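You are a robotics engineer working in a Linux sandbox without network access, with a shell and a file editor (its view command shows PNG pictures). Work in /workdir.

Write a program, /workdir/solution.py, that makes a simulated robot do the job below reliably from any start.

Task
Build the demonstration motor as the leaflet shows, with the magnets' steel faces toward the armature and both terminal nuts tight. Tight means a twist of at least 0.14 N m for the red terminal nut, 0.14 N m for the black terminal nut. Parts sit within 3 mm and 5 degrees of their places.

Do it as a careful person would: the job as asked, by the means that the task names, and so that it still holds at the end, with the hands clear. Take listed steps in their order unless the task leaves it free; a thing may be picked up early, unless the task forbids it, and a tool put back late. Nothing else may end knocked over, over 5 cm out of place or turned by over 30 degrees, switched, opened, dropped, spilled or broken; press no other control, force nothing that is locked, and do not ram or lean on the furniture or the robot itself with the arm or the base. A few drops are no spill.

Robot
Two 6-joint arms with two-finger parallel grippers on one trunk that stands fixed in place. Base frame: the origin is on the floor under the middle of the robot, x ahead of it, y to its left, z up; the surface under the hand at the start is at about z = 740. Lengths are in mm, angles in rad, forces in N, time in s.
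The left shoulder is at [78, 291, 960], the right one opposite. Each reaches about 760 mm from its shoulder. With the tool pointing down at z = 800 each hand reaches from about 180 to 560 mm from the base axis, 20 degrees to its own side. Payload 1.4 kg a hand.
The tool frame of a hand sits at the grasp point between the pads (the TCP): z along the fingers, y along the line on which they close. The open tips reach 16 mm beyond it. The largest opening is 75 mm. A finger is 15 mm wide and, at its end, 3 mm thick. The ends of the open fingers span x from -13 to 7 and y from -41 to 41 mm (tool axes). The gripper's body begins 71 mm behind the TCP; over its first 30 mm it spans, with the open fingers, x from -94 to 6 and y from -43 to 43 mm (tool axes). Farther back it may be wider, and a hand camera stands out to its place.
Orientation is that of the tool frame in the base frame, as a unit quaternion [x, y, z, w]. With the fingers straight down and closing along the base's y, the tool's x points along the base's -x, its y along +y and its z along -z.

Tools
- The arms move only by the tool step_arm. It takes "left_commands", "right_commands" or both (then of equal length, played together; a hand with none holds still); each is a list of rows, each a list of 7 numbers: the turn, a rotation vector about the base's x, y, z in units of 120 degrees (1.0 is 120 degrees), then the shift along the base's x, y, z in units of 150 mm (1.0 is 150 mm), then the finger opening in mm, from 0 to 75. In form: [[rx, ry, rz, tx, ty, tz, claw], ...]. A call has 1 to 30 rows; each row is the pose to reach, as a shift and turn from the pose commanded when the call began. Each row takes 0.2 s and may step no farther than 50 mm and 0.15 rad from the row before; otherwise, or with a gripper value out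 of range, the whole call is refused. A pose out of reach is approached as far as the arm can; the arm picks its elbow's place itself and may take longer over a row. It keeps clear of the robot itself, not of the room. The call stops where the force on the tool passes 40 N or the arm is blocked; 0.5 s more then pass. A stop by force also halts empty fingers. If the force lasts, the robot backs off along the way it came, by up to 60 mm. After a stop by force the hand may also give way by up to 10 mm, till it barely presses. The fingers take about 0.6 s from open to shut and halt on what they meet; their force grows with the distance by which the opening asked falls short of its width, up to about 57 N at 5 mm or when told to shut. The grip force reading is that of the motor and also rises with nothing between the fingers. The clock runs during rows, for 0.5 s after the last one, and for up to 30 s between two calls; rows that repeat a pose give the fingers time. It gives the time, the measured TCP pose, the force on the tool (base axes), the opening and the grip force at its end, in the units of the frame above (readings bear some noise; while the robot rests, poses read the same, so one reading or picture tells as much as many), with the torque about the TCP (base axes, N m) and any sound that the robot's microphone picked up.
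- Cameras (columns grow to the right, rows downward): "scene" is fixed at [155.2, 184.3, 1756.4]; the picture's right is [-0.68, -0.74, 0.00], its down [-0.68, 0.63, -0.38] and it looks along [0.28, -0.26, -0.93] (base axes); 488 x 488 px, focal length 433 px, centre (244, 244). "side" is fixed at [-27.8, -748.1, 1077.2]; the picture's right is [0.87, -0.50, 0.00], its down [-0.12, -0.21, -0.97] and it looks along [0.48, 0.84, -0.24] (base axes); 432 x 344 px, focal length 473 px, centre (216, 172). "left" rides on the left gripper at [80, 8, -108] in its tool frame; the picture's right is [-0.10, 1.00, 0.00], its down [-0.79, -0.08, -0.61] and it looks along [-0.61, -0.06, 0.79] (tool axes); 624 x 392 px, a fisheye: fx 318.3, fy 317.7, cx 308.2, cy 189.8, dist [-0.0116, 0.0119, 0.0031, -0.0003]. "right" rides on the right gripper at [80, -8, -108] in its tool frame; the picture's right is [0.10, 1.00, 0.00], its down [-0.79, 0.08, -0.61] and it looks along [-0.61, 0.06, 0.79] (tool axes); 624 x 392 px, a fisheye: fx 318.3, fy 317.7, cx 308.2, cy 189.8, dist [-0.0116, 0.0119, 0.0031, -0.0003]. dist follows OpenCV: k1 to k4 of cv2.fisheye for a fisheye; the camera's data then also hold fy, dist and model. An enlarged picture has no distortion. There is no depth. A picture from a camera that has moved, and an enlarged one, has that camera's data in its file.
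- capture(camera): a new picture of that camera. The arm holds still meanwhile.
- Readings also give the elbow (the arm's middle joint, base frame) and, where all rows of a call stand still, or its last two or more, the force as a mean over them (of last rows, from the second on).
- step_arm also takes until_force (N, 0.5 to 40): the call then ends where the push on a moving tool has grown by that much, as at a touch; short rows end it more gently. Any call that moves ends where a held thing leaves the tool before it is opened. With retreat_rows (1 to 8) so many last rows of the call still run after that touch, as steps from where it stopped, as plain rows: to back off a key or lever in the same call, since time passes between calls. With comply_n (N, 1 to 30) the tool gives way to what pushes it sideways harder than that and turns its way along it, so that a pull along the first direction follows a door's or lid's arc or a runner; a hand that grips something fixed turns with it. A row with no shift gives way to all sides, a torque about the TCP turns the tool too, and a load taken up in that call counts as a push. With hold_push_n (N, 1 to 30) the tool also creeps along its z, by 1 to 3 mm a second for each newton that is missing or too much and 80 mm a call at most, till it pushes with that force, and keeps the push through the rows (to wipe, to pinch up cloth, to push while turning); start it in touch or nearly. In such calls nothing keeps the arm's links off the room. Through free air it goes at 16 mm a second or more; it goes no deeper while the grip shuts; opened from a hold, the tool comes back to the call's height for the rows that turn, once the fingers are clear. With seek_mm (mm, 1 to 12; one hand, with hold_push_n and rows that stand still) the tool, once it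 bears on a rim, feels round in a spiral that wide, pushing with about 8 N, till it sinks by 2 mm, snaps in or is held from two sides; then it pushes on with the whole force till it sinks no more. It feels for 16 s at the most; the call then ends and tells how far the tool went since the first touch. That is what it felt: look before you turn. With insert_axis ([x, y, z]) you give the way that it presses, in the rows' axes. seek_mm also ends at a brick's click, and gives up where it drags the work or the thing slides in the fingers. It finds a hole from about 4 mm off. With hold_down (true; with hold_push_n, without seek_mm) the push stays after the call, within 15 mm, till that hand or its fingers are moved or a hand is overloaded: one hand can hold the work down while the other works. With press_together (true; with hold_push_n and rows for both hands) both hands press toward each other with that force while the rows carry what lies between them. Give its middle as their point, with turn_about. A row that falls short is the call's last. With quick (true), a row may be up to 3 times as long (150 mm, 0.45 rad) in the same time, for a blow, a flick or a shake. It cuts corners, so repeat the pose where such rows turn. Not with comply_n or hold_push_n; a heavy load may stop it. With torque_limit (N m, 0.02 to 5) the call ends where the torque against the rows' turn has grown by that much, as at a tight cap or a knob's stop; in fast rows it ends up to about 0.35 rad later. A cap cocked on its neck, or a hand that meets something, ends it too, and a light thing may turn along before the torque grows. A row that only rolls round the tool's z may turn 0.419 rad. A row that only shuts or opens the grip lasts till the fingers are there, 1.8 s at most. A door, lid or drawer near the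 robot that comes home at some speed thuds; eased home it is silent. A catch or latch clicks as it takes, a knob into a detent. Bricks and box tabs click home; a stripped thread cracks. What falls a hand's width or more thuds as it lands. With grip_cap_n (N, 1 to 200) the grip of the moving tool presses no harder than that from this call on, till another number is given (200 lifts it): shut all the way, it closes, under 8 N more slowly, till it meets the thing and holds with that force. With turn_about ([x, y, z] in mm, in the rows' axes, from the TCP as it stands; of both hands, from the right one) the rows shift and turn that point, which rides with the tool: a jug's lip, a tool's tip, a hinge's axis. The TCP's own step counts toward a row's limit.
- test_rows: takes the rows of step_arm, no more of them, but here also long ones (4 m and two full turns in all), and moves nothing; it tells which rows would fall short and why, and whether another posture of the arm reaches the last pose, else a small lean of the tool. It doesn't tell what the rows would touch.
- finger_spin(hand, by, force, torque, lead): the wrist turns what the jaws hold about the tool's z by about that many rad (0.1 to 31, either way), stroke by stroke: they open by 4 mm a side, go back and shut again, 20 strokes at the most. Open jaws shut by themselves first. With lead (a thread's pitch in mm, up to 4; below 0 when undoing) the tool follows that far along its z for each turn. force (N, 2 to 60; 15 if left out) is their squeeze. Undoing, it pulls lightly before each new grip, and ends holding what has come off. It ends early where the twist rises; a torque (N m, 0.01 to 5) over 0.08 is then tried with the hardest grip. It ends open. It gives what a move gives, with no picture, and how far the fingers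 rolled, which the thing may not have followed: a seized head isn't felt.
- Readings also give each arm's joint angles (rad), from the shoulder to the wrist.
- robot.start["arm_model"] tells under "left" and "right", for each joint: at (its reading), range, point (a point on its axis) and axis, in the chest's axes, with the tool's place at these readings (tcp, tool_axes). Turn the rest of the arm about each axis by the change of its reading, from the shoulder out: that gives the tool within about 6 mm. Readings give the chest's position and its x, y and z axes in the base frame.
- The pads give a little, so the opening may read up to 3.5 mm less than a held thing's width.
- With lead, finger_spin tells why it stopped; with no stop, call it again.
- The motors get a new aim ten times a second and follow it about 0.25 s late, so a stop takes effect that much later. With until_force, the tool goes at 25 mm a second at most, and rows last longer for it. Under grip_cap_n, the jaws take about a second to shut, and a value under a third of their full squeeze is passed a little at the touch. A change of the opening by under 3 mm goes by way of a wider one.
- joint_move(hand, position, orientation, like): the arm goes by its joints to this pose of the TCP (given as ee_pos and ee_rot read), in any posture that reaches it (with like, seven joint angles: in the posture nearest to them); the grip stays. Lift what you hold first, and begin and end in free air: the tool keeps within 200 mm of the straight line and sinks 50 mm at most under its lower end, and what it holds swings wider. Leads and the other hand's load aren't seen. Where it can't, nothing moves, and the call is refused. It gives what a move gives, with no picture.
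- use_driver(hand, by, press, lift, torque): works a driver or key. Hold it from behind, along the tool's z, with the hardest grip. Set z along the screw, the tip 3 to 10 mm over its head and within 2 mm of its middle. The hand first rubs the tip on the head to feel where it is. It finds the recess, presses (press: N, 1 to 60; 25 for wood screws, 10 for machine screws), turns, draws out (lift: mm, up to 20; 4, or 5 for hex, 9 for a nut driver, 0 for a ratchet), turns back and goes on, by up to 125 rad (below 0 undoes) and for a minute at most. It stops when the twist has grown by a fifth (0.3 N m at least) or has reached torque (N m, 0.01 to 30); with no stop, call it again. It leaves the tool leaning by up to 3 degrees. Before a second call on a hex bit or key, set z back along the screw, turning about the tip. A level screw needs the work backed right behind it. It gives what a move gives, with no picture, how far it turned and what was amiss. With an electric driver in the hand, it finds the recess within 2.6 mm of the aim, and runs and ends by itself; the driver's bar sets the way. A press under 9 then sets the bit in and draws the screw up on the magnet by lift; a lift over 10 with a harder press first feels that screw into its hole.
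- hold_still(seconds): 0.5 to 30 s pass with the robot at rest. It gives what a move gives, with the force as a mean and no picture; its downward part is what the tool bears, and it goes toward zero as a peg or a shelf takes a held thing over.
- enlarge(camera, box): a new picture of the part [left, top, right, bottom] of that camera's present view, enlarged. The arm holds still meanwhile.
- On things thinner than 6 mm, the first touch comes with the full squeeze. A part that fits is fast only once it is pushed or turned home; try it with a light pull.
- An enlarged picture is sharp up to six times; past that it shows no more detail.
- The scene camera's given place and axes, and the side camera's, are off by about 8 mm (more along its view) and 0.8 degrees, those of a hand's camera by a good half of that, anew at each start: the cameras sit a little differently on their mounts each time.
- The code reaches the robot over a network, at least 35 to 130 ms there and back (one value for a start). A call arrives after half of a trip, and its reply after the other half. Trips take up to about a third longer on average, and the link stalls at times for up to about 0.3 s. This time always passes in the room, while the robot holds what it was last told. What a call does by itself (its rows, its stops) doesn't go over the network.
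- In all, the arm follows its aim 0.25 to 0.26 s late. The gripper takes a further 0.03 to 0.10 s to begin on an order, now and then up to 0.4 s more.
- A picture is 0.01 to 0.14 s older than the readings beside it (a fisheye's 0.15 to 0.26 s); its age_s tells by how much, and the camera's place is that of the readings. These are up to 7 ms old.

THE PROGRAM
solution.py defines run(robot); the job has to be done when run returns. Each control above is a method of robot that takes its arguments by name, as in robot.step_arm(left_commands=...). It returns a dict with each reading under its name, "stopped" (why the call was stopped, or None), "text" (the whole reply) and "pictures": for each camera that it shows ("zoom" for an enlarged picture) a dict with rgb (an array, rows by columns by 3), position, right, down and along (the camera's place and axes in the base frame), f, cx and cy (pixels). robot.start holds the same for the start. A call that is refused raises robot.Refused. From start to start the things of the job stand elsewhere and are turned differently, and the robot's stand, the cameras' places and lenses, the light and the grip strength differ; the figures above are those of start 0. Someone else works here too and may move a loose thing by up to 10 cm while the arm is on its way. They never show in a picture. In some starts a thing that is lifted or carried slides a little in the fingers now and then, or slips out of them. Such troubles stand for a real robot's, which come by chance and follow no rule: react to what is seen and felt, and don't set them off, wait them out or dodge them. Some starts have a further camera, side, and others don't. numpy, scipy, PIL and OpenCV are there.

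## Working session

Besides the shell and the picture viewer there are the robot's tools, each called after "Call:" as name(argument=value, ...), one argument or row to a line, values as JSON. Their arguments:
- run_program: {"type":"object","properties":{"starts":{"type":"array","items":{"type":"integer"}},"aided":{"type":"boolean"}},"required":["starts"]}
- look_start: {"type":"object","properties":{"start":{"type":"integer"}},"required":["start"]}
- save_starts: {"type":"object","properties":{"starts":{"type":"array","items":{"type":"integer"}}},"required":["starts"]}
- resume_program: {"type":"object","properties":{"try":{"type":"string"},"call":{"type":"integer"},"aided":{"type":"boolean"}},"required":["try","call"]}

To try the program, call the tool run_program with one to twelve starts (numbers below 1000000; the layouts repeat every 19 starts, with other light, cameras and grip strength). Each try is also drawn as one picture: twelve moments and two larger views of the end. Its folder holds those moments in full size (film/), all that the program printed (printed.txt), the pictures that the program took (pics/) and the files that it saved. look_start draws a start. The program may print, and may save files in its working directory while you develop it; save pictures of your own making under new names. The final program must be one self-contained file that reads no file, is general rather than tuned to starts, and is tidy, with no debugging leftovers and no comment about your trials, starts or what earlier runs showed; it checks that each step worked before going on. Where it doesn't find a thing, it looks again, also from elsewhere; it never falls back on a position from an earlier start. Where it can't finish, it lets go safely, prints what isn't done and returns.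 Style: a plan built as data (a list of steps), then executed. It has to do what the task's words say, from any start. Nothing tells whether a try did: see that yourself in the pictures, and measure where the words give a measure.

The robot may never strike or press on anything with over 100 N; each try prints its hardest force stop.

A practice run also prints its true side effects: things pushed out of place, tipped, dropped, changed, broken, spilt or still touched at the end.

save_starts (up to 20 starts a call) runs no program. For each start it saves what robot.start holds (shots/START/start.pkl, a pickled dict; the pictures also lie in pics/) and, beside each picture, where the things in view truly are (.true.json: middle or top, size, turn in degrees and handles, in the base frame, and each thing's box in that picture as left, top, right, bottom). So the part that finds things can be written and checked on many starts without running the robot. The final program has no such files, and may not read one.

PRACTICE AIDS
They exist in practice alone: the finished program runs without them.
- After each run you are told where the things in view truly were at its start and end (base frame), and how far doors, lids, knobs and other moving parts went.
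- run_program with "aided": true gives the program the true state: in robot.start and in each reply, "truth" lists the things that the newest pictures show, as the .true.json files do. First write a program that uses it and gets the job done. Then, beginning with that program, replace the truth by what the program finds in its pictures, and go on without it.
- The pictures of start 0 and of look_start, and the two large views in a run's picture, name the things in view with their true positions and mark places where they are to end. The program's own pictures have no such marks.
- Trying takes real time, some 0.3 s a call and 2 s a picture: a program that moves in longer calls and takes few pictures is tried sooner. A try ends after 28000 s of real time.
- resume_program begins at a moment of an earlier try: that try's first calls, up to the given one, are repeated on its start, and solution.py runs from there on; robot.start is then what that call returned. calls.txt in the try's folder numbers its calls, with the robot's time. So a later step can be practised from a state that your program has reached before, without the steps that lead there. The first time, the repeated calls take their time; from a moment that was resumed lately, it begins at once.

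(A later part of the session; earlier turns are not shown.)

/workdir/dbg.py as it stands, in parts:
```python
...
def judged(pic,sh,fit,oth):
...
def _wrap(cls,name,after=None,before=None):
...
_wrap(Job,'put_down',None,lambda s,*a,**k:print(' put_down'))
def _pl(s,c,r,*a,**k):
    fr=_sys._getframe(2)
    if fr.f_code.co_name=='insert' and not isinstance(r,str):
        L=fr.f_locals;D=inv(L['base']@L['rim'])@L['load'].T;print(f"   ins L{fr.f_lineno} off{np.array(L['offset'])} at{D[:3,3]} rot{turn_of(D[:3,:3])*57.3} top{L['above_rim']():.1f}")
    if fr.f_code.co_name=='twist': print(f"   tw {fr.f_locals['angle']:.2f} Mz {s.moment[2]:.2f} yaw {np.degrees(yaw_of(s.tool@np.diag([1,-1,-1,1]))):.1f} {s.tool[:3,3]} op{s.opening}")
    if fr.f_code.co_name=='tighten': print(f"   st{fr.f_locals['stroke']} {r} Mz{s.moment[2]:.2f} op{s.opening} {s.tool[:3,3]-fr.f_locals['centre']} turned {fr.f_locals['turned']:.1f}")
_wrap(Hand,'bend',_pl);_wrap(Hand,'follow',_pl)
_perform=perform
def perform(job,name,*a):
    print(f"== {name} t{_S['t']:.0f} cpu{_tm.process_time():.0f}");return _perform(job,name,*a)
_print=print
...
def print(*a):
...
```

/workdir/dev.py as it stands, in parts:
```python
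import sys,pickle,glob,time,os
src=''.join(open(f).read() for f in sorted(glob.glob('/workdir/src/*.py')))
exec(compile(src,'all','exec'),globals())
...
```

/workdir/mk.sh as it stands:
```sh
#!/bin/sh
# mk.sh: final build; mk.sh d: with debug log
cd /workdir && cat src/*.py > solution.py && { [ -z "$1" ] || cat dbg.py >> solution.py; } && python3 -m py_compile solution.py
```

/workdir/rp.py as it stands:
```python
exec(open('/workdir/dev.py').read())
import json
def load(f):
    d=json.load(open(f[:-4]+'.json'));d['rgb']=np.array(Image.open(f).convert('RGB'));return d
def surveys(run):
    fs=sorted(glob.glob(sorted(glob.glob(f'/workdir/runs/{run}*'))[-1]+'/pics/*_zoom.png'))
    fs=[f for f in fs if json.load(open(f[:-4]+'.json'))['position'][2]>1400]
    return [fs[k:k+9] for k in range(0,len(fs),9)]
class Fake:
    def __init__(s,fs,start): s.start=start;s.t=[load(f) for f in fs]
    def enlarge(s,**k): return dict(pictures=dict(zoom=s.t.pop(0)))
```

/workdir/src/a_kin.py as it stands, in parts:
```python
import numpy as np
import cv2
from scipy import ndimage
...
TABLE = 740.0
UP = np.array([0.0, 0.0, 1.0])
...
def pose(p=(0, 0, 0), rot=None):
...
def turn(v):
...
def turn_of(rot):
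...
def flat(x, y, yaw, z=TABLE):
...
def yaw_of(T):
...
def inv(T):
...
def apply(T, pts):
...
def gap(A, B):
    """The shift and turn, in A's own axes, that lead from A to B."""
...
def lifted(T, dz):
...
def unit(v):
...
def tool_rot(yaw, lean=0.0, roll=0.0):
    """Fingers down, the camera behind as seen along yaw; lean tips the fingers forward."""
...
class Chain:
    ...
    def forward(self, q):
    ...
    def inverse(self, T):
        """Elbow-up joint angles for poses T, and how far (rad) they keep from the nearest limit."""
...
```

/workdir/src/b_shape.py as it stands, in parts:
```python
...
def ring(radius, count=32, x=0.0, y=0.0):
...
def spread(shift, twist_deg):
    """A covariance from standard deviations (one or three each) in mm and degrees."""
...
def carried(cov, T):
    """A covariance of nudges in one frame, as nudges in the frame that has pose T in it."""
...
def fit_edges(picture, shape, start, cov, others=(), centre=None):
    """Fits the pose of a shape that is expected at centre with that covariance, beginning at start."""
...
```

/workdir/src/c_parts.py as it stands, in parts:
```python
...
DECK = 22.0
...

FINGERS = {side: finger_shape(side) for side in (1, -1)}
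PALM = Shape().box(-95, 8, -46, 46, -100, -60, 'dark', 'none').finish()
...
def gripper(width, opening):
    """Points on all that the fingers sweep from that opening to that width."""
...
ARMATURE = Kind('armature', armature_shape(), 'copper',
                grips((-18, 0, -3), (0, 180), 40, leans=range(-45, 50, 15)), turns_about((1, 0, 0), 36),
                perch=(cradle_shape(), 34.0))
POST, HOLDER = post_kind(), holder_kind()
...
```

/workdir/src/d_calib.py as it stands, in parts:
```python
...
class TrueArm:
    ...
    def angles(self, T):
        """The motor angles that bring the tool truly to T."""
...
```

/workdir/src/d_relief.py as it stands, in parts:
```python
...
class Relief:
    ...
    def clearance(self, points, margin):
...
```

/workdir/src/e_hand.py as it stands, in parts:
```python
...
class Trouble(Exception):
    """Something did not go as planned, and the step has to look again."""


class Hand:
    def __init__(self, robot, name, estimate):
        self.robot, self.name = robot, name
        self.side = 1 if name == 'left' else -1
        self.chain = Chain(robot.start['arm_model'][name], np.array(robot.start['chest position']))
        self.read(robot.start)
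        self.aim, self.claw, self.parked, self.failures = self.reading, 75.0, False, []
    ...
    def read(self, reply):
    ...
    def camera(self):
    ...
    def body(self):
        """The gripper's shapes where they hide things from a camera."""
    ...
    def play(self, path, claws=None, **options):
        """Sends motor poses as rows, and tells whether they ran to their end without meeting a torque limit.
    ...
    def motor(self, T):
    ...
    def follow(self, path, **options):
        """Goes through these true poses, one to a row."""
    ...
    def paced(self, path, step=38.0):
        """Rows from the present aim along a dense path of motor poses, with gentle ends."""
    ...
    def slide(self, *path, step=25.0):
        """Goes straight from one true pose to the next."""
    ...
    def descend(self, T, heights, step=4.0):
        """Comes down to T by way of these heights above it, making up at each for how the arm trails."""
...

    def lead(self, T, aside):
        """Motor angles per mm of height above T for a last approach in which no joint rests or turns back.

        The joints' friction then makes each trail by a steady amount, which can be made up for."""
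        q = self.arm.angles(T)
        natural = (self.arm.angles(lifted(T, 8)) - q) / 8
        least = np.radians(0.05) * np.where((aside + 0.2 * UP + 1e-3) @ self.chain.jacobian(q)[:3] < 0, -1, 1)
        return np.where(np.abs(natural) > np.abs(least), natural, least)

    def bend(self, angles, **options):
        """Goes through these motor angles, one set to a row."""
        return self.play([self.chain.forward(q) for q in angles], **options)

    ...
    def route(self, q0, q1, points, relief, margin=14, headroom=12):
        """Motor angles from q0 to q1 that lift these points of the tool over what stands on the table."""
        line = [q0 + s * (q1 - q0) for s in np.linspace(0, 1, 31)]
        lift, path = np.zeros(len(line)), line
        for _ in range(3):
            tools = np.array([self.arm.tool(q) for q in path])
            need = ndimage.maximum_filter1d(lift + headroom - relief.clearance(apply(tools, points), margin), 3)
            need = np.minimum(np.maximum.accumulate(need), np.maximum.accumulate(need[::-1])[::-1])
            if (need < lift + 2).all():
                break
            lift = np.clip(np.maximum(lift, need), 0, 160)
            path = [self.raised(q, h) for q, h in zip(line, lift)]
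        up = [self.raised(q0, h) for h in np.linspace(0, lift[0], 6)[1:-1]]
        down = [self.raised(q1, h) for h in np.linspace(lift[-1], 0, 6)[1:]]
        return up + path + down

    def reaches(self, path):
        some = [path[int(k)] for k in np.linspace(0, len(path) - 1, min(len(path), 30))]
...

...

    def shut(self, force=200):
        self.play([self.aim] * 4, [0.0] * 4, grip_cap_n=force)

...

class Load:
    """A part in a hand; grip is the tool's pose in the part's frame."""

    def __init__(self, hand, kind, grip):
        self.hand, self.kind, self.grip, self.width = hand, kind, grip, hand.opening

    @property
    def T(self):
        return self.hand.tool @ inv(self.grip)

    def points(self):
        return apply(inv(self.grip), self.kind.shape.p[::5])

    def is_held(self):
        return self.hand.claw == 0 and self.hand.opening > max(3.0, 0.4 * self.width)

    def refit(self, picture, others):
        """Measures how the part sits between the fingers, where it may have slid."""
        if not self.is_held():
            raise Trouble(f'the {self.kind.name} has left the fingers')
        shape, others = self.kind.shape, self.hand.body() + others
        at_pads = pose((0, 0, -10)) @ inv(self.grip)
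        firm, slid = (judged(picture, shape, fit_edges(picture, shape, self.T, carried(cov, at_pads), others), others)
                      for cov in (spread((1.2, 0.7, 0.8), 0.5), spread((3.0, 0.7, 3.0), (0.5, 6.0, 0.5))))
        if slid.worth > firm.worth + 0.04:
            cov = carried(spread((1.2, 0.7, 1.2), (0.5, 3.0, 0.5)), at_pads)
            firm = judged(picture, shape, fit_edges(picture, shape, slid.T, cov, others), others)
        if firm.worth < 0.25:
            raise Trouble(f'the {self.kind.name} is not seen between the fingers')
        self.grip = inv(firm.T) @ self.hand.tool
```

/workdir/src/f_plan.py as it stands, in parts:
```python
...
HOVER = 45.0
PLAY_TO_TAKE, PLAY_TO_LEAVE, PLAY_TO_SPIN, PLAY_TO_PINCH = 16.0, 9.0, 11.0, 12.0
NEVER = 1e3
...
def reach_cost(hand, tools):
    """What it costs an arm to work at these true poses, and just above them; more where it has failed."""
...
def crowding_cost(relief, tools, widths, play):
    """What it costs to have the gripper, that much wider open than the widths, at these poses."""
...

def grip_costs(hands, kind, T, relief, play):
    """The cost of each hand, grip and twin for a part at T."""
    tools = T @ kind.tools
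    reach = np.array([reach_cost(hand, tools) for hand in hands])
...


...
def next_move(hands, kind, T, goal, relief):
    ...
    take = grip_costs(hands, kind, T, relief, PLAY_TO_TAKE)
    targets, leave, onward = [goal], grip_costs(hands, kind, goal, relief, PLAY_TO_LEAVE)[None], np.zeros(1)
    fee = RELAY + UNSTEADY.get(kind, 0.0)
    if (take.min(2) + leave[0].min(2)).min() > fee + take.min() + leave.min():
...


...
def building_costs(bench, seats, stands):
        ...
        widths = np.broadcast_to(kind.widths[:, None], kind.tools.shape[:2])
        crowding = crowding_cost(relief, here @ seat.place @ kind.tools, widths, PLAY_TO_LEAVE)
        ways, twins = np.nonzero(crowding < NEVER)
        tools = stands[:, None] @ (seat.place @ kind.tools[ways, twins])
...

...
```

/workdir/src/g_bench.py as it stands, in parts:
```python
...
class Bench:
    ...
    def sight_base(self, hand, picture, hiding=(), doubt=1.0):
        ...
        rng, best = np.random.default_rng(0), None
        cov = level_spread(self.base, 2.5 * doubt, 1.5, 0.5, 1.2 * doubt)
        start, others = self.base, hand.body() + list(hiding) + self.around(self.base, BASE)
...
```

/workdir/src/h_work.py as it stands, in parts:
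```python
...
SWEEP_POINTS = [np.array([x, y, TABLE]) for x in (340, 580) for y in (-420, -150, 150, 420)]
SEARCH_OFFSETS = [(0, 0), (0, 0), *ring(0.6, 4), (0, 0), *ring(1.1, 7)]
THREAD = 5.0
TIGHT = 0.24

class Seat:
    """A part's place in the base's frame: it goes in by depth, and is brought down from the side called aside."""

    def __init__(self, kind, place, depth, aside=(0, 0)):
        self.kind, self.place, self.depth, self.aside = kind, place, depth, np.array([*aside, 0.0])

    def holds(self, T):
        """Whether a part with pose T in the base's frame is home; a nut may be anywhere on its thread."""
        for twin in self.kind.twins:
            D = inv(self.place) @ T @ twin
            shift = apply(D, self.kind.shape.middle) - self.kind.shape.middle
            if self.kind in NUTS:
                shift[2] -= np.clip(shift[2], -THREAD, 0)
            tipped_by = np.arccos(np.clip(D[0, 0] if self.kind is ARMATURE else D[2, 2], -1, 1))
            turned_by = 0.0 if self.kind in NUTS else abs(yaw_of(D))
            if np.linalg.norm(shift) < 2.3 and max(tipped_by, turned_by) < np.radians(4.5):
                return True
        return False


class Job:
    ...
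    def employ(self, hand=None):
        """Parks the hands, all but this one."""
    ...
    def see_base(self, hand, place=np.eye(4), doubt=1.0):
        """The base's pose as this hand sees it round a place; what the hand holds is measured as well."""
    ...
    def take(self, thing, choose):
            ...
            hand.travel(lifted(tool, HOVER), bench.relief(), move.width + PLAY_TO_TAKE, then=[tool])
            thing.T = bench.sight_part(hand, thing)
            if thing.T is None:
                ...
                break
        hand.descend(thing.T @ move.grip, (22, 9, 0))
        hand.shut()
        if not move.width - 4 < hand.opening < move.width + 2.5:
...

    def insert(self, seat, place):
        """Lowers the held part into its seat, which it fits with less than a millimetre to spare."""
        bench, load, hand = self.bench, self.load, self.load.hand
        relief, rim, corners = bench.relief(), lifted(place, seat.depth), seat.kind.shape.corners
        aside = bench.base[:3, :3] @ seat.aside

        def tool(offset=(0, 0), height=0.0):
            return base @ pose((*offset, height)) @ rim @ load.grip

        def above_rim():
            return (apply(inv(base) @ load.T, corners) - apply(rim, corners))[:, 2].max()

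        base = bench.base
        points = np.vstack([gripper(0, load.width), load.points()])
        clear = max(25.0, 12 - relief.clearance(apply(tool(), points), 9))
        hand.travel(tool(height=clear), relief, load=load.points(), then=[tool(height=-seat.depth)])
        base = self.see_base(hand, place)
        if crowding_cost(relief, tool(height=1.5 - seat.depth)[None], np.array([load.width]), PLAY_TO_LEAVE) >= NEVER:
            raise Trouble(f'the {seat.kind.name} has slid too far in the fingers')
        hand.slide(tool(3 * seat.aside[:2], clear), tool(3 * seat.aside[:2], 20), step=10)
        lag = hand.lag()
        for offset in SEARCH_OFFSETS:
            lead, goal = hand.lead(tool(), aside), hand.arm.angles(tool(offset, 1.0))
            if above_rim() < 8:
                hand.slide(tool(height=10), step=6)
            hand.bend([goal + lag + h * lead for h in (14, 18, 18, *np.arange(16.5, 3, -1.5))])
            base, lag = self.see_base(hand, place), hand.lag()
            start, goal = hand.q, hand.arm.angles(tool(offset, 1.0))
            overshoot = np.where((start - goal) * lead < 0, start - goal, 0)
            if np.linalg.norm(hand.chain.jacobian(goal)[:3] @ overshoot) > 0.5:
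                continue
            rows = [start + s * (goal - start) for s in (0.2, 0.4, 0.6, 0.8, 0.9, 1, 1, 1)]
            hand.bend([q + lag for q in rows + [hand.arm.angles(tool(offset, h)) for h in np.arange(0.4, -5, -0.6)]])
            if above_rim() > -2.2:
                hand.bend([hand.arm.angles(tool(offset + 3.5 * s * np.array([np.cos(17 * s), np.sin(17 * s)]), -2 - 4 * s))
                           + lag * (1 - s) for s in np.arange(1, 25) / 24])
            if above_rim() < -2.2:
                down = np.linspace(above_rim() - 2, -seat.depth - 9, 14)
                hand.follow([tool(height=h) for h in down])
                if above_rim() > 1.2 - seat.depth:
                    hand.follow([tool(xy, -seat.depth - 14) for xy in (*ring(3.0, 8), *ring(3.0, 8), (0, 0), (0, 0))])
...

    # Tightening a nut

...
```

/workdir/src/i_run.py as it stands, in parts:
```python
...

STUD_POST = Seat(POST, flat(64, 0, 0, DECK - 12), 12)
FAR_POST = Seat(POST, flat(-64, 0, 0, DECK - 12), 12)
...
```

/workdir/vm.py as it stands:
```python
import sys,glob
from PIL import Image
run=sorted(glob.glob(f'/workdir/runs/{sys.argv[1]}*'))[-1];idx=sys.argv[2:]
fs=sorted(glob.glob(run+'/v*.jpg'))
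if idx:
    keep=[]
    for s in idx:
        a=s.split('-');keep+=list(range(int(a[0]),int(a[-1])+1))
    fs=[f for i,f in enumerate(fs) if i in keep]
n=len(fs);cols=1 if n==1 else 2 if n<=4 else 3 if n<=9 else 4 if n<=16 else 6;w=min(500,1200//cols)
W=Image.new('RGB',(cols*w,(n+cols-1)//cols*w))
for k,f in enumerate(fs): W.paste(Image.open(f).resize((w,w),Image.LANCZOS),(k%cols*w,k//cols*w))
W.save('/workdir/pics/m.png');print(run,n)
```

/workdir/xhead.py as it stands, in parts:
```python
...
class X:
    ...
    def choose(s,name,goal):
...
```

```bash
cd /workdir; cat > ed.py <<'E'
def sub(f,a,b):
    f='/workdir/src/'+f if '/' not in f and f!='dbg.py' else f
    s=open(f).read();assert s.count(a)==1,(f,a[:60],s.count(a));open(f,'w').write(s.replace(a,b))
def between(f,a,z,b):
    f='/workdir/src/'+f if '/' not in f and f!='dbg.py' else f
    s=open(f).read();assert s.count(a)==1,(f,a[:60],s.count(a));i=s.index(a);j=s.index(z,i) if z else len(s);open(f,'w').write(s[:i]+b+s[j:])
E
python3 - <<'E'
from ed import *
sub('e_hand.py','''    """Something did not go as planned, and the step has to look again."""
''','''    """Something did not go as planned, and the step has to look again."""


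class OutOfReach(Trouble):
    """The arm cannot go where it was meant to."""


PARKING = ((126, 32, -25), (150, 38, -20), (170, 40, -15), (200, 50, -10), (240, 60, 0))
''')
between('e_hand.py','    def lead(self, T, aside):','    def bend(','')
between('e_hand.py','    def reaches(self, path):','    def shut(','''    def way_to(self, T, relief, points, then=()):
        """Rows to the true pose T over whatever is in the way, if the arm can follow them and go on to the poses then."""
        path = self.route(self.chain.inverse(self.aim)[0], self.arm.angles(T), points, relief)
        rows = self.paced([self.chain.forward(q) for q in path])
        tested = [rows[int(k)] for k in np.linspace(0, len(rows) - 1, min(len(rows), 30 - len(then)))]
        tested += [self.motor(P) for P in then]
        if 'every row is in reach' not in self.robot.test_rows(**self.rows(tested, [self.claw] * len(tested)))['text']:
            self.failures.append(T)
            raise OutOfReach(f'the {self.name} arm does not reach there')
        return rows

    def travel(self, T, relief, claw=None, load=np.zeros((0, 3)), then=()):
        claw = self.claw if claw is None else claw
        rows = self.way_to(T, relief, np.vstack([gripper(0, min(75, max(claw, self.opening))), load]), then)
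        rows += rows[-1:] * 2
        self.play(rows, [self.claw if k < 3 < len(rows) - 4 else claw for k in range(len(rows))])
        if np.linalg.norm(gap(self.aim, self.reading)[:3]) > 14:
            self.aim = self.reading
            self.failures.append(T)
            raise OutOfReach(f'the {self.name} arm fell short')

    def park(self, relief):
        """Tucks the hand in beside its shoulder, out of the way of the other arm and of the scene camera."""
        for x, y, z in PARKING:
            with suppress(OutOfReach):
                if not self.parked:
                    self.travel(pose(self.chain.foot + [x, self.side * y, z], tool_rot(self.side * 1.55)), relief)
                    self.parked = True

''')
sub('a_kin.py','import numpy as np\n','from contextlib import suppress\n\nimport numpy as np\n')
between('e_hand.py','class Load:','','''class Load:
    """A part in a hand; grip is the tool's pose in the part's frame."""

    def __init__(self, hand, kind, grip):
        self.hand, self.kind, self.grip, self.width = hand, kind, grip, hand.opening
        self.cov = self.at_pads((1.2, 0.7, 0.8), 0.5)

    @property
    def T(self):
        return self.hand.tool @ inv(self.grip)

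    def at_pads(self, shift, twist_deg):
        """A covariance of the part's pose that is given in the tool's axes, about the middle of the pads."""
        return carried(spread(shift, twist_deg), pose((0, 0, -10)) @ inv(self.grip))

    def points(self):
        return apply(inv(self.grip), self.kind.shape.p[::5])

    def is_held(self):
        return self.hand.claw == 0 and self.hand.opening > max(3.0, 0.4 * self.width)

    def refit(self, picture, others):
        """Measures how the part sits between the fingers, where it may have slid."""
        if not self.is_held():
            raise Trouble(f'the {self.kind.name} has left the fingers')
        shape, others = self.kind.shape, self.hand.body() + others

        def fitted(start, cov):
            return judged(picture, shape, fit_edges(picture, shape, start, cov, others), others)

        fit, slid = fitted(self.T, self.cov), fitted(self.T, self.at_pads((3.0, 0.7, 3.0), (0.5, 6.0, 0.5)))
        if slid.share > fit.share + 0.06:
            fit = fitted(slid.T, self.at_pads((1.2, 0.7, 1.2), (0.5, 3.0, 0.5)))
        if fit.worth < 0.2:
            raise Trouble(f'the {self.kind.name} is not seen between the fingers')
        self.grip = inv(fit.T) @ self.hand.tool
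        self.cov = fit.cov + self.at_pads(0.15, 0.15)
''')
sub('g_bench.py','2.5 * doubt, 1.5, 0.5, 1.2 * doubt)','2.5 * doubt, 0.9, 0.25, 1.2 * doubt)')
sub('f_plan.py','''def grip_costs(hands''','''def blindness_cost(relief, tools, seat):
    """What it costs if something stands between the hand's camera and the seat (a pose) that it is to fill."""
    point = np.r_[seat[:2, 3], max(seat[2, 3], TABLE + DECK) + 4]
    sight = unit(tools[..., :3, 3] + tools[..., :3, :3] @ CAMERA - point)
    return 2.0 * (relief.clearance(point + sight[..., None, :] * np.arange(14, 90, 5)[:, None], 1) < 0)


def grip_costs(hands''')
sub('c_parts.py','''FINGERS = {''','''CAMERA = np.array([80.0, 0.0, -108.0])
FINGERS = {''')
sub('f_plan.py','''    targets, leave, onward = [goal], grip_costs(hands, kind, goal, relief, PLAY_TO_LEAVE)[None], np.zeros(1)
''','''    leave = grip_costs(hands, kind, goal, relief, PLAY_TO_LEAVE)[None] + blindness_cost(relief, goal @ kind.tools, goal)
    targets, onward = [goal], np.zeros(1)
''')
sub('f_plan.py','''        crowding = crowding_cost(relief, here @ seat.place @ kind.tools, widths, PLAY_TO_LEAVE)
''','''        tools = here @ seat.place @ kind.tools
        crowding = crowding_cost(relief, tools, widths, PLAY_TO_LEAVE) + blindness_cost(relief, tools, here @ seat.place)
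''')
sub('h_work.py','SEARCH_OFFSETS = [(0, 0), (0, 0), *ring(0.6, 4), (0, 0), *ring(1.1, 7)]\n','OFFERS = 12\n')
between('h_work.py','class Seat:','    def holds(','''class Seat:
    """A part's place in the base's frame; it goes in by depth, into a hole or else over a stud.

    Leaning (degrees toward x and y), it finds the opening with its lowest corner from some mm off."""

    def __init__(self, kind, place, depth, leans, stud=None):
        self.kind, self.place, self.depth, self.stud = kind, place, depth, stud
        self.leans = np.radians([(x, y, 0) for x, y in leans])
        self.mouth = np.r_[place[:2, 3] if stud is None else stud, place[2, 3] + depth]

    def short_of(self, lean):
        """The offset at which a leaning part is set on the rim, to be drawn back from there against the wall."""
        return -2.3 * np.sign(lean.round(3)) if self.stud is None else 1.5 * unit(lean)

    def offered(self, lean, shift):
        """What takes the part from its place to the seat's mouth, leaning and shifted."""
        return pose(self.mouth + shift, turn(np.cross(UP, lean))) @ pose(self.depth * UP - self.mouth)

''')
between('h_work.py','        for _ in range(3):\n            move, expected','            thing.T = bench.sight_part','''        for _ in range(10):
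            move, expected = choose(), thing.T
            if move is None:
                raise Trouble(f'no grip reaches the {kind.name}')
            hand, tool = self.employ(move.hand), thing.T @ move.grip
            try:
                if move.target is not None:
                    end = move.target @ move.grip
                    hand.way_to(lifted(end, HOVER), bench.relief(), gripper(0, move.width), [end])
                hand.travel(lifted(tool, HOVER), bench.relief(), move.width + PLAY_TO_TAKE, then=[tool])
            except OutOfReach:
                continue
''')
sub('h_work.py','''                break
        hand.descend(thing.T @ move.grip''','''                break
        else:
            raise Trouble(f'the {kind.name} is out of reach')
        hand.descend(thing.T @ move.grip''')
between('h_work.py','    def insert(self, seat, place):','    # Tightening a nut','''    def insert(self, seat, place):
        """Lowers the held part into its seat, which it fits with less than a millimetre to spare."""
        bench, load, hand = self.bench, self.load, self.load.hand
        relief = bench.relief()

        def tool(lean, height):
            return bench.base @ seat.offered(lean, 3 * unit(lean) + height * UP) @ place @ load.grip

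        def cost(lean, height, play):
            T = tool(lean, height)[None]
            return (reach_cost(hand, T) + crowding_cost(relief, T, np.array([load.width]), play))[0]

        leans = [lean for lean in seat.leans if cost(lean, 0, 0) < NEVER] or [np.zeros(3)]
        leans.sort(key=lambda lean: round(cost(lean, 0, 0) / 1.5))
        points = np.vstack([gripper(0, load.width), load.points()])
        clear = max(25.0, 12 - relief.clearance(apply(tool(leans[0], 0), points), 9))
        hand.travel(tool(leans[0], clear), relief, load=load.points(), then=[tool(np.zeros(3), -seat.depth)])
        self.see_base(hand, place)
        if cost(np.zeros(3), 1.5 - seat.depth, PLAY_TO_LEAVE) >= NEVER:
            raise Trouble(f'the {seat.kind.name} has slid too far in the fingers')
        hand.slide(tool(leans[0], clear), tool(leans[0], 18), step=10)
        for k in range(OFFERS):
            if self.offer(seat, place, leans[k % len(leans)]):
                return
            hand.slide(lifted(hand.tool, 14), step=6)
        hand.failures.append(tool(np.zeros(3), 0))
        raise Trouble(f'the {seat.kind.name} does not go into its seat')

    def offer(self, seat, place, lean):
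        """Sets the held part on its seat's rim, feels for the opening and presses it home; tells whether it went in."""
        load, hand, base = self.load, self.load.hand, self.bench.base
        short, upright = seat.short_of(lean), np.zeros(3)

        def tool(lean, shift):
            return base @ seat.offered(lean, shift) @ place @ load.grip

        def sunk():
            return (seat.mouth - seat.depth * UP - apply(inv(base) @ load.T @ inv(place), seat.mouth))[2] + 2 * seat.depth

        def feel(path):
            hand.bend([hand.arm.angles(tool(*step)) + lag for step in path])

        hand.slide(tool(lean, short + 12 * UP), tool(lean, short + 3 * UP), step=3)
        base, lag = self.see_base(hand, place, 0.7), hand.lag()
        path = [(lean, short + h * UP) for h in np.linspace(4, -5, 8)]
        if lean.any():
            drawn = -short - 3.5 * unit(short)
            path += [(lean, short + s * (drawn - short) - 5 * UP) for s in np.arange(1, 9) / 8]
            path += [(lean * (1 - s), drawn - (5 + 3 * s) * UP) for s in np.arange(1, 9) / 8]
            path += [(upright, drawn * (1 - s) - 8 * UP) for s in np.arange(1, 5) / 4]
        feel(path)
        if sunk() < 2.2:
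            feel([(upright, np.array([4 * s * np.cos(17 * s), 4 * s * np.sin(17 * s), -4 - 3 * s]))
                  for s in np.arange(1, 25) / 24])
        if sunk() > 2.2:
            hand.follow([tool(upright, -h * UP) for h in np.linspace(sunk() + 2, seat.depth + 9, 12)])
            if sunk() < seat.depth - 1.2:
                hand.follow([tool(upright, np.r_[xy, -seat.depth - 14]) for xy in (*ring(3, 8), *ring(3, 8), (0, 0), (0, 0))])
        return sunk() > max(2.2, seat.depth - 2.2)

''')
sub('h_work.py',"(seat.mouth - seat.depth * UP - apply(inv(base) @ load.T @ inv(place), seat.mouth))[2] + 2 * seat.depth","seat.depth - (apply(inv(base) @ load.T @ inv(place), seat.mouth) - seat.mouth)[2]")
between('i_run.py','STUD_POST =','SEATS =','''UPRIGHT = [(0, 0)]
CORNERS = [(7, 5), (-7, -5), (-7, 5), (7, -5)]
STUD_POST = Seat(POST, flat(64, 0, 0, DECK - 12), 12, UPRIGHT + CORNERS)
FAR_POST = Seat(POST, flat(-64, 0, 0, DECK - 12), 12, UPRIGHT + CORNERS)
BEARINGS = Seat(ARMATURE, flat(0, 0, 0, DECK + 33.8), 10.5, UPRIGHT)
SOUTH = Seat(BLUE_MAGNET, flat(-22, 32, np.pi, DECK - 8), 8, [(5, 7), (-5, 7)])
NORTH = Seat(RED_MAGNET, flat(-22, -32, 0, DECK - 8), 8, [(5, -7), (-5, -7)])
MINUS_BRUSH = Seat(HOLDER, flat(34, 31.85, np.pi, DECK - 3), 22.5, [(0, 10), (7, 7), (-7, 7)], (34, 46))
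PLUS_BRUSH = Seat(HOLDER, flat(34, -31.85, 0, DECK - 3), 22.5, [(0, -10), (7, -7), (-7, -7)], (34, -46))
MINUS = Seat(BLACK_NUT, flat(34, 46, 0, DECK + 15), 4.5, ring(12, 8), (34, 46))
PLUS = Seat(RED_NUT, flat(34, -46, 0, DECK + 15), 4.5, ring(12, 8), (34, -46))
''')
between('dbg.py','def _pl(','_wrap(Hand,\'bend\'','''def _pl(s,c,r,*a,**k):
    fr=_sys._getframe(2)
    if fr.f_code.co_name=='feel': fr=fr.f_back
    if fr.f_code.co_name=='offer' and not isinstance(r,str):
        L=fr.f_locals;D=inv(L['base'])@L['load'].T@inv(L['place']);m=L['seat'].mouth
        print(f"   ins lean{np.degrees(L['lean'][:2])} at{(apply(D,m)-m)[:2]} rot{turn_of(D[:3,:3])*57.3} sunk{L['sunk']():.1f}")
    if fr.f_code.co_name=='twist': print(f"   tw {fr.f_locals['angle']:.2f} Mz {s.moment[2]:.2f} yaw {np.degrees(yaw_of(s.tool@np.diag([1,-1,-1,1]))):.1f} {s.tool[:3,3]} op{s.opening}")
    if fr.f_code.co_name=='tighten': print(f"   st{fr.f_locals['stroke']} {r} Mz{s.moment[2]:.2f} op{s.opening} {s.tool[:3,3]-fr.f_locals['centre']} turned {fr.f_locals['turned']:.1f}")
_wrap(Job,'offer',lambda s,c,r,seat,p,lean:print(f"  OFFER {seat.kind.name} {np.degrees(lean[:2])} {r}"))
''')
open('dbg.py','a').write('''
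_init=Job.__init__
def _ji(s,robot):
    class P:
        def __getattr__(p,k): return getattr(robot,k)
        def test_rows(p,**k):
            r=robot.test_rows(**k)
            if 'every row is in reach' not in r['text']: print('  test_rows',len(list(k.values())[0]),r['text'][:260].replace('\\n',' '))
            return r
    _init(s,P())
Job.__init__=_ji
''')
E
./mk.sh d && python3 t6.py 2>&1 | tail -22 | cut -c1-200
```

```text
(no output)
```

Call:
run_program(
  starts=[43],
)

```text
start 43: the program ran to its end; ended at 688 s after 472 calls; force stops 0; side effects: none; picture: runs/026_start43/film.png
truly, at the start (base frame, mm): motor base middle [373.0, -17.0, 760.0], turned 10.0 degrees; armature middle [590.0, 215.0, 774.0], turned -90.0 degrees; bearing post middle [470.0, 230.0, 771.0], turned -90.0 degrees; red field magnet middle [446.0, -239.0, 770.0], turned -62.0 degrees; brush holder middle [639.0, 28.0, 762.0], turned -117.0 degrees; bearing post middle [470.0, 170.0, 771.0], turned -90.0 degrees; blue field magnet middle [567.0, -108.0, 770.0], turned 146.0 degrees; brush holder middle [457.0, -177.0, 762.0], turned 140.0 degrees; red terminal nut middle [567.0, -323.0, 747.0], turned 13.0 degrees; black terminal nut middle [555.0, -171.0, 747.0], turned 3.0 degrees
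truly, at the end (base frame, mm): motor base middle [374.0, -17.0, 760.0], turned 10.0 degrees; armature middle [373.0, -17.0, 796.0], turned 10.0 degrees; bearing post middle [436.0, -6.0, 777.0], turned -171.0 degrees; red field magnet middle [357.0, -52.0, 783.0], turned 10.0 degrees; brush holder middle [412.0, -43.0, 781.0], turned 9.0 degrees; bearing post middle [310.0, -28.0, 777.0], turned -171.0 degrees; blue field magnet middle [346.0, 10.0, 783.0], turned -170.0 degrees; brush holder middle [401.0, 20.0, 781.0], turned -171.0 degrees; red terminal nut middle [567.0, -323.0, 747.0], turned 13.0 degrees; black terminal nut middle [400.0, 34.0, 784.0], turned 42.0 degrees
stand the red magnet at N: the right arm does not reach there
stand the red magnet at N: the right arm does not reach there
screw the black nut tight on the minus stud: there is no room to turn the black nut
screw the black nut tight on the minus stud: there is no room to turn the black nut
screw the black nut tight on the minus stud: there is no room to turn the black nut
screw the black nut tight on the minus stud: there is no room to turn the black nut
screw the black nut tight on the minus stud: there is no room to turn the black nut
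screw the black nut tight on the minus stud: there is no room to turn the black nut
Not done: screw the black nut tight on the minus stud; screw the red nut tight on the plus stud; take the hands clear
```

```bash
cd /workdir; grep -v "^  held\|^  base\|calib" runs/026*/log.txt | cut -c1-210 | head -110
```

```text
  survey v0 base (array([368. , -12.5]), 10) ['arme 587,222', 'post 465,237', 'post 465,176', 'redt 440,-237', 'blut 563,-104', 'brur 636,34', 'brur 452,-175', 'redt 562,-321', 'blat 551,-167'] wanted []
  survey v9 base (array([371.9, -21.9]), 9) ['arme 592,208', 'post 472,225', 'post 471,165', 'redt 441,-244', 'blut 565,-114', 'brur 638,21', 'brur 454,-182', 'redt 561,-329', 'blat 552,-176'] wanted []
== set the base within reach t64 cpu18
== stand a post in the slot by the studs t64 cpu20
  part v10 w0.60 s0.67 n156 (array([473.1, 223.7, 744.9]), array([1.1, 1.5, 1. , 0.1, 0.1, 0.5]))
  down err [-0.2 -0.2  0.6]
 took post left z[ 0.3 -0.  -1. ] w7.9 op7.6 cost0.2 final True slack[ 0.3  0.  -0.2  0.  -0.   0. ] t88
   ins lean[0. 0.] at[-0.2 -0.4] rot[-0.  -0.1  0. ] sunk3.3
   ins lean[0. 0.] at[-0.1  0.1] rot[-0.2 -0.2  0. ] sunk11.1
  OFFER post [0. 0.] True
  seat v16 w0.41 s0.64 n124 (array([-0. , -0.5,  0.7,  0.5,  0. , -0.1]), True)
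== stand a post in the other slot t105 cpu22
  part v17 w0.60 s0.68 n127 (array([473. , 165.7, 744.6]), array([ 0.8, -2.1,  0.7,  0.2, -0.3, -0.6]))
  down err [ 0.3 -0.1  1. ]
 took post left z[-0.  0. -1.] w7.9 op7.6 cost0.0 final True slack[ 0.  -0.   0.6 -0.  -0.1  0. ] t118
   ins lean[0. 0.] at[-0.1 -1. ] rot[-0.1  0.2 -0.2] sunk5.6
   ins lean[0. 0.] at[ 0.7 -0.7] rot[-0.3  0.1 -0. ] sunk12.1
  OFFER post [0. 0.] True
  seat v23 w0.42 s0.62 n169 (array([-0.1, -0.2,  0.3, -0.1, -0. , -0.1]), True)
== lay the armature in the posts t135 cpu23
  part v24 w0.56 s0.67 n419 (array([592.6, 208.3, 774.1]), array([ 0.2,  0.8,  0.1, -0. ,  0.4, -0.6]))
  down err [-0.4  0.5 -1.1]
 took armature left z[ 0.3  0.  -0.9] w40.0 op39.1 cost0.2 final True slack[ 0.3  0.   1.5 -0.  -0.3  0. ] t149
   ins lean[0. 0.] at[-0.2 -0.7] rot[-0.2 -0.   0.1] sunk6.6
   ins lean[0. 0.] at[-0.6  0.2] rot[-0.3 -0.1  0. ] sunk10.4
  OFFER armature [0. 0.] True
  seat v30 w0.47 s0.58 n413 (array([-0.5,  0.4,  0.4,  0.1,  0.1,  0.2]), True)
== stand the blue magnet at S t166 cpu25
  test_rows 29 right hand would fall short: row 27, 28, 29 (row 27: joint 6 at its end (1 is at the shoulder); short by 13.0 mm and 3.229 rad; another posture of the arm reaches the last pose)
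  part v31 w0.68 s0.72 n299 (array([ 563.4, -115.1,  739.7]), array([ 0.5,  1.4, -0.2, -0.2, -0.2,  0.5]))
  down err [0.3 1.3 0.3]
 took blue magnet right z[ 0.3  0.4 -0.9] w35.6 op35.5 cost4.6 final False slack[-1.9  0.  -0.1 -0.  -0.  -0. ] t188
 put_down
  down err [ 0.4 -0.4  2.4]
  part v33 w0.83 s0.84 n245 (array([ 336.6, -180.8,  739.5]), array([ 3.4,  0.8, -0.5,  0.2, -0.4, -0.2]))
  down err [-0.3  0.2  0.1]
 took blue magnet left z[-0.  -0.5 -0.9] w35.6 op35.6 cost1.2 final True slack[ 0.2  0.  -0.2  0.  -0.3  0. ] t221
   ins lean[5. 7.] at[-0.1 -1.7] rot[-0.8  0.1  0. ] sunk8.5
   ins lean[5. 7.] at[-0.2 -1.5] rot[-0.6  0.1  0.1] sunk8.8
  OFFER blue magnet [5. 7.] True
  seat v39 w0.89 s0.91 n208 (array([-0.3,  1.1, -0.8,  0.9, -0. ,  0.4]), True)
== stand the red magnet at N t242 cpu27
  test_rows 29 right hand would fall short: row 27, 28, 29 (row 27: joint 6 at its end (1 is at the shoulder); short by 12.0 mm and 3.054 rad; another posture of the arm reaches the last pose)
  part v40 w0.64 s0.80 n245 (array([ 442. , -244.6,  739.4]), array([ 0.4,  0.4, -0.6,  0.6, -0.3,  0. ]))
  down err [-1.5  0.5 -1. ]
 took red magnet right z[ 0. -0. -1.] w35.6 op35.7 cost3.7 final False slack[1.3 0.  1.7 0.  0.  0. ] t263
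 put_down
  down err [ 1.9 -1.3  1.7]
  test_rows 28 right hand would fall short: row 27, 28 (row 27: joint 6 at its end (1 is at the shoulder); short by 3.0 mm and 2.81 rad; another posture of the arm reaches the last pose)
  test_rows 28 right hand would fall short: row 27, 28 (row 27: joint 6 at its end (1 is at the shoulder); short by 3.0 mm and 2.81 rad; another posture of the arm reaches the last pose)
  part v42 w0.60 s0.77 n245 (array([ 370.3, -374.8,  739.5]), array([-0.2, -0.3, -0.5,  1. , -0.1, -0.1]))
  down err [-1.1  0.8 -0.2]
 took red magnet right z[-0. -0. -1.] w35.6 op35.8 cost3.7 final False slack[-0.   0.   0.4  0.   0.1  0. ] t289
 put_down
  down err [-0.1 -0.   1.5]
  part v44 w0.52 s0.73 n246 (array([ 295.3, -284.4,  741. ]), array([-0.5, -0.3,  1. ,  0.2, -0.1,  0. ]))
  down err [ 0.2 -0.  -0.7]
 took red magnet right z[ 0.1 -0.2 -1. ] w35.6 op35.9 cost1.2 final True slack[ 0.1  0.   0.9  0.   0.1 -0. ] t317
  test_rows 30 right hand would fall short: row 27, 28, 29, 30 (row 27: joint 6 at its end (1 is at the shoulder); short by 5.0 mm and 2.251 rad; another posture of the arm reaches the last pose)
stand the red magnet at N: the right arm does not reach there
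 put_down
  test_rows 30 right hand would fall short: row 22, 23, 24, 25, 26, 27, 28, 29, 30 (row 22: joint 6 at its end (1 is at the shoulder); short by 7.0 mm and 2.775 rad; another posture of the arm reaches the last 
stand the red magnet at N: the right arm does not reach there
 put_down
  down err [-0.6 -0.4  2.9]
  survey v48 base (array([371.7, -21.6]), 9) ['redt 297,-286', 'brur 454,-182', 'brur 638,21', 'redt 561,-329', 'blat 552,-176'] wanted []
  part v49 w0.74 s0.82 n219 (array([ 295.7, -286.7,  735.9]), array([-1. ,  0.5, -4.1,  0.4,  0. ,  0.8]))
  down err [ 0.9  0.5 -0.4]
 took red magnet right z[-0.2  0.1 -1. ] w35.6 op35.2 cost3.2 final True slack[-0.3  0.   1.3  0.  -0.1  0. ] t358
   ins lean[ 5. -7.] at[1.5 2.4] rot[ 1.7  0.4 -0.4] sunk3.4
   ins lean[ 5. -7.] at[1.6 2.2] rot[ 1.2  0.1 -0.1] sunk3.9
   ins lean[ 5. -7.] at[2.3 4.5] rot[ 2.3 -0.  -0.2] sunk4.7
  OFFER red magnet [ 5. -7.] False
   ins lean[-5. -7.] at[0.8 0.8] rot[ 0.8 -0.1  0.1] sunk10.2
   ins lean[-5. -7.] at[ 0.6 -0.4] rot[ 0.1 -0.2  0. ] sunk12.2
  OFFER red magnet [-5. -7.] True
  seat v57 w0.73 s0.87 n162 (array([-1.7,  3.2, -1.1,  3.4,  1.9,  0.4]), True)
== put a brush holder on the minus stud t398 cpu39
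  test_rows 28 right hand would fall short: row 27, 28 (row 27: joint 6 at its end (1 is at the shoulder); short by 3.0 mm and 3.072 rad; another posture of the arm reaches the last pose)
  test_rows 28 right hand would fall short: row 27, 28 (row 27: joint 6 at its end (1 is at the shoulder); short by 3.0 mm and 3.072 rad; another posture of the arm reaches the last pose)
  part v58 w0.81 s0.84 n229 (array([ 453.5, -184.4,  739.8]), array([-1.2,  1.8, -0.2,  0.2, -0.1, -0.1]))
  down err [-0.7 -0.2 -0.2]
 took brush holder right z[ 0.2  0.2 -1. ] w16.0 op15.0 cost5.2 final False slack[ 1.8  0.   0.7 -0.   0.   0. ] t414
 put_down
  down err [-0.9 -1.1  2.6]
  test_rows 30 left hand would fall short: row 26, 27, 28, 29, 30 (row 26: joint 6 at its end (1 is at the shoulder); short by 9.0 mm and 2.74 rad; another posture of the arm reaches the last pose)
  test_rows 30 left hand would fall short: row 26, 27, 28, 29, 30 (row 26: joint 6 at its end (1 is at the shoulder); short by 9.0 mm and 2.74 rad; another posture of the arm reaches the last pose)
  part v60 w0.77 s0.79 n276 (array([341.8, 117.9, 741. ]), array([-2.6,  0.9,  1. , -0.4,  0.2, -0.1]))
  down err [-0.1 -0.9  0.8]
 took brush holder left z[ 0.  0. -1.] w16.0 op15.2 cost5.0 final False slack[1.4 0.  0.5 0.  0.1 0. ] t446
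 put_down
  down err [0.5 0.5 2.8]
  test_rows 30 left hand would fall short: row 27 (row 27: joint 6 at its end (1 is at the shoulder); short by 10.0 mm and 3.543 rad; another posture of the arm reaches the last pose)
  test_rows 30 left hand would fall short: row 27 (row 27: joint 6 at its end (1 is at the shoulder); short by 10.0 mm and 3.543 rad; another posture of the arm reaches the last pose)
  test_rows 30 left hand would fall short: row 27 (row 27: joint 6 at its end (1 is at the shoulder); short by 10.0 mm and 3.648 rad; another posture of the arm reaches the last pose)
  test_rows 30 left hand would fall short: row 27 (row 27: joint 6 at its end (1 is at the shoulder); short by 10.0 mm and 3.543 rad; another posture of the arm reaches the last pose)
  test_rows 30 left hand would fall short: row 27 (row 27: joint 6 at its end (1 is at the shoulder); short by 10.0 mm and 3.63 rad; another posture of the arm reaches the last pose)
  part v62 w0.79 s0.85 n254 (array([279.9, 344.6, 741.9]), array([ 0.3,  0.3,  1.9, -0.1,  0.1, -0.2]))
  down err [0.4 0.1 1.2]
 took brush holder left z[ 0.  0. -1.] w16.0 op14.8 cost8.2 final False slack[-0.6  0.  -0.7  0.  -0.2  0. ] t477
 put_down
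  down err [-1.5  0.7  2.4]
  test_rows 29 right hand would fall short: row 27, 28, 29 (row 27: joint 6 at its end (1 is at the shoulder); short by 15.0 mm and 3.159 rad; another posture of the arm reaches the last pose)
  test_rows 29 right hand would fall short: row 27, 28, 29 (row 27: joint 6 at its end (1 is at the shoulder); short by 15.0 mm and 3.159 rad; another posture of the arm reaches the last pose)
  test_rows 29 right hand would fall short: row 27, 28, 29 (row 27: joint 6 at its end (1 is at the shoulder); short by 14.0 mm and 3.159 rad; another posture of the arm reaches the last pose)
  part v64 w0.78 s0.85 n254 (array([337.7, 119.6, 740.7]), array([ 1.5, -1.8,  0.7,  0.1, -0. , -0.3]))
  down err [-1.4  1.3 -0.1]
 took brush holder left z[ 0. -0. -1.] w16.0 op14.8 cost9.5 final True slack[ 2.   0.   0.5  0.  -0.2  0. ] t508
   ins lean[ 0. 10.] at[-0.1 -0.3] rot[-0.1  0.   0.1] sunk12.2
   ins lean[ 0. 10.] at[0.5 0.4] rot[-0.2 -0.2  0. ] sunk22.7
```

```bash
cd /workdir; grep -A22 "survey v48" runs/026*/log.txt | cut -c1-170 | tail -21; grep -v "^  held\|^  base\|calib\|test_rows" runs/026*/log.txt | cut -c1-210 | sed -n 96,125p; python3 vm.py 026 49 50 52 53 54 57
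```

```text
  down err [ 0.9  0.5 -0.4]
 took red magnet right z[-0.2  0.1 -1. ] w35.6 op35.2 cost3.2 final True slack[-0.3  0.   1.3  0.  -0.1  0. ] t358
  held v50 w0.54 s0.73 n264 [ 0.1 -0.9  0.5 -0.3 -0.2 -0.1] op35.5 0.54 0.54
  base v51 w0.79 s0.81 n378 [-0.3  0.1 -0.4 -0.2 -0.5  0.1]
  held v52 w0.52 s0.79 n263 [-0.  -0.   0.1  0.1  0.   0.1] op35.5 0.52 0.52
  base v53 w0.74 s0.76 n315 [-0.6  0.4 -0.6 -0.3 -0.4  0.2]
   ins lean[ 5. -7.] at[1.5 2.4] rot[ 1.7  0.4 -0.4] sunk3.4
   ins lean[ 5. -7.] at[1.6 2.2] rot[ 1.2  0.1 -0.1] sunk3.9
   ins lean[ 5. -7.] at[2.3 4.5] rot[ 2.3 -0.  -0.2] sunk4.7
  OFFER red magnet [ 5. -7.] False
  held v54 w0.62 s0.78 n263 [-0.  0.  0.  0.  0.  0.] op35.5 0.62 0.61
  base v55 w0.73 s0.76 n356 [ 0.5 -1.6 -0.5 -0.2 -0.2 -0.3]
   ins lean[-5. -7.] at[0.8 0.8] rot[ 0.8 -0.1  0.1] sunk10.2
   ins lean[-5. -7.] at[ 0.6 -0.4] rot[ 0.1 -0.2  0. ] sunk12.2
  OFFER red magnet [-5. -7.] True
  base v56 w0.78 s0.81 n372 [ 1.  -0.1 -0.2 -0.2 -0.2  0. ]
  seat v57 w0.73 s0.87 n162 (array([-1.7,  3.2, -1.1,  3.4,  1.9,  0.4]), True)
== put a brush holder on the minus stud t398 cpu39
  test_rows 28 right hand would fall short: row 27, 28 (row 27: joint 6 at its end (1 is at the shoulder); short by 3.0 mm and 3.072 rad; another posture of the arm reach
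  test_rows 28 right hand would fall short: row 27, 28 (row 27: joint 6 at its end (1 is at the shoulder); short by 3.0 mm and 3.072 rad; another posture of the arm reach
  part v58 w0.81 s0.84 n229 (array([ 453.5, -184.4,  739.8]), array([-1.2,  1.8, -0.2,  0.2, -0.1, -0.1]))
  part v71 w0.79 s0.87 n255 (array([637.6,  21. , 738.9]), array([ 0.5, -0.4, -1.1, -0.2, -0.3,  0.1]))
  down err [-0.9 -0.9  1.1]
 took brush holder left z[ 0.6 -0.3 -0.7] w16.0 op14.9 cost6.2 final False slack[-0.3  0.  -0.5  0.  -0.3  0. ] t544
 put_down
  down err [-0.8  0.3  1.2]
  part v73 w0.78 s0.85 n254 (array([ 281.8, -240.5,  740.4]), array([-1.3,  1.4,  0.4,  0.3, -0. , -0. ]))
  down err [-0.2 -0.3  0.2]
 took brush holder right z[ 0. -0. -1.] w16.0 op14.9 cost3.7 final False slack[0.6 0.  0.7 0.  0.2 0. ] t575
 put_down
  down err [ 2.1 -0.1  1.1]
  part v75 w0.72 s0.76 n186 (array([ 477. , -208.8,  739.7]), array([-2. , -1.2, -0.3, -1.3, -0.2,  0.2]))
  down err [-0.8  0.5  0. ]
 took brush holder right z[-0.  -0.2 -1. ] w16.0 op14.9 cost1.2 final True slack[0.7 0.  0.2 0.  0.2 0. ] t603
   ins lean[  0. -10.] at[-0.1  0.2] rot[-0.2  0.2 -0. ] sunk11.0
   ins lean[  0. -10.] at[0.7 0.4] rot[ 0.2 -0.1 -0.1] sunk21.1
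   ins lean[  0. -10.] at[0.2 1.2] rot[0.8 0.2 0.3] sunk22.0
  OFFER brush holder [  0. -10.] True
  seat v81 w0.69 s0.74 n146 (array([-0.3,  0. , -0.3, -1.7, -0. ,  0. ]), True)
== screw the black nut tight on the minus stud t631 cpu51
  part v82 w0.60 s0.62 n82 (array([ 551.9, -177.3,  740.7]), array([-0. ,  0.9,  0.7, -0.2,  0. , -4.3]))
  down err [ 0.2 -0.3 -1.7]
 took black nut right z[-0.  0. -1.] w19.6 op18.6 cost0.6 final True slack[-0.5  0.   3.5  0.   0.   0. ] t643
   ins lean[-8.5  8.5] at[ 0.2 -0.2] rot[-0.6 -0.6  1.1] sunk4.5
   ins lean[-8.5  8.5] at[ 0.3 -0. ] rot[-0.5 -0.4  0.6] sunk4.5
  OFFER black nut [-8.5  8.5] True
  seat v88 w0.56 s0.59 n82 (array([-0.3, -0.1, -0.2, -0.1,  0.5,  0.1]), True)
screw the black nut tight on the minus stud: there is no room to turn the black nut
  survey v89 base (array([372.1, -21.7]), 9) ['redt 561,-329'] wanted []
screw the black nut tight on the minus stud: there is no room to turn the black nut
  survey v90 base (array([372.1, -21.7]), 9) ['redt 561,-329'] wanted []
/workdir/runs/026_start43 6
```

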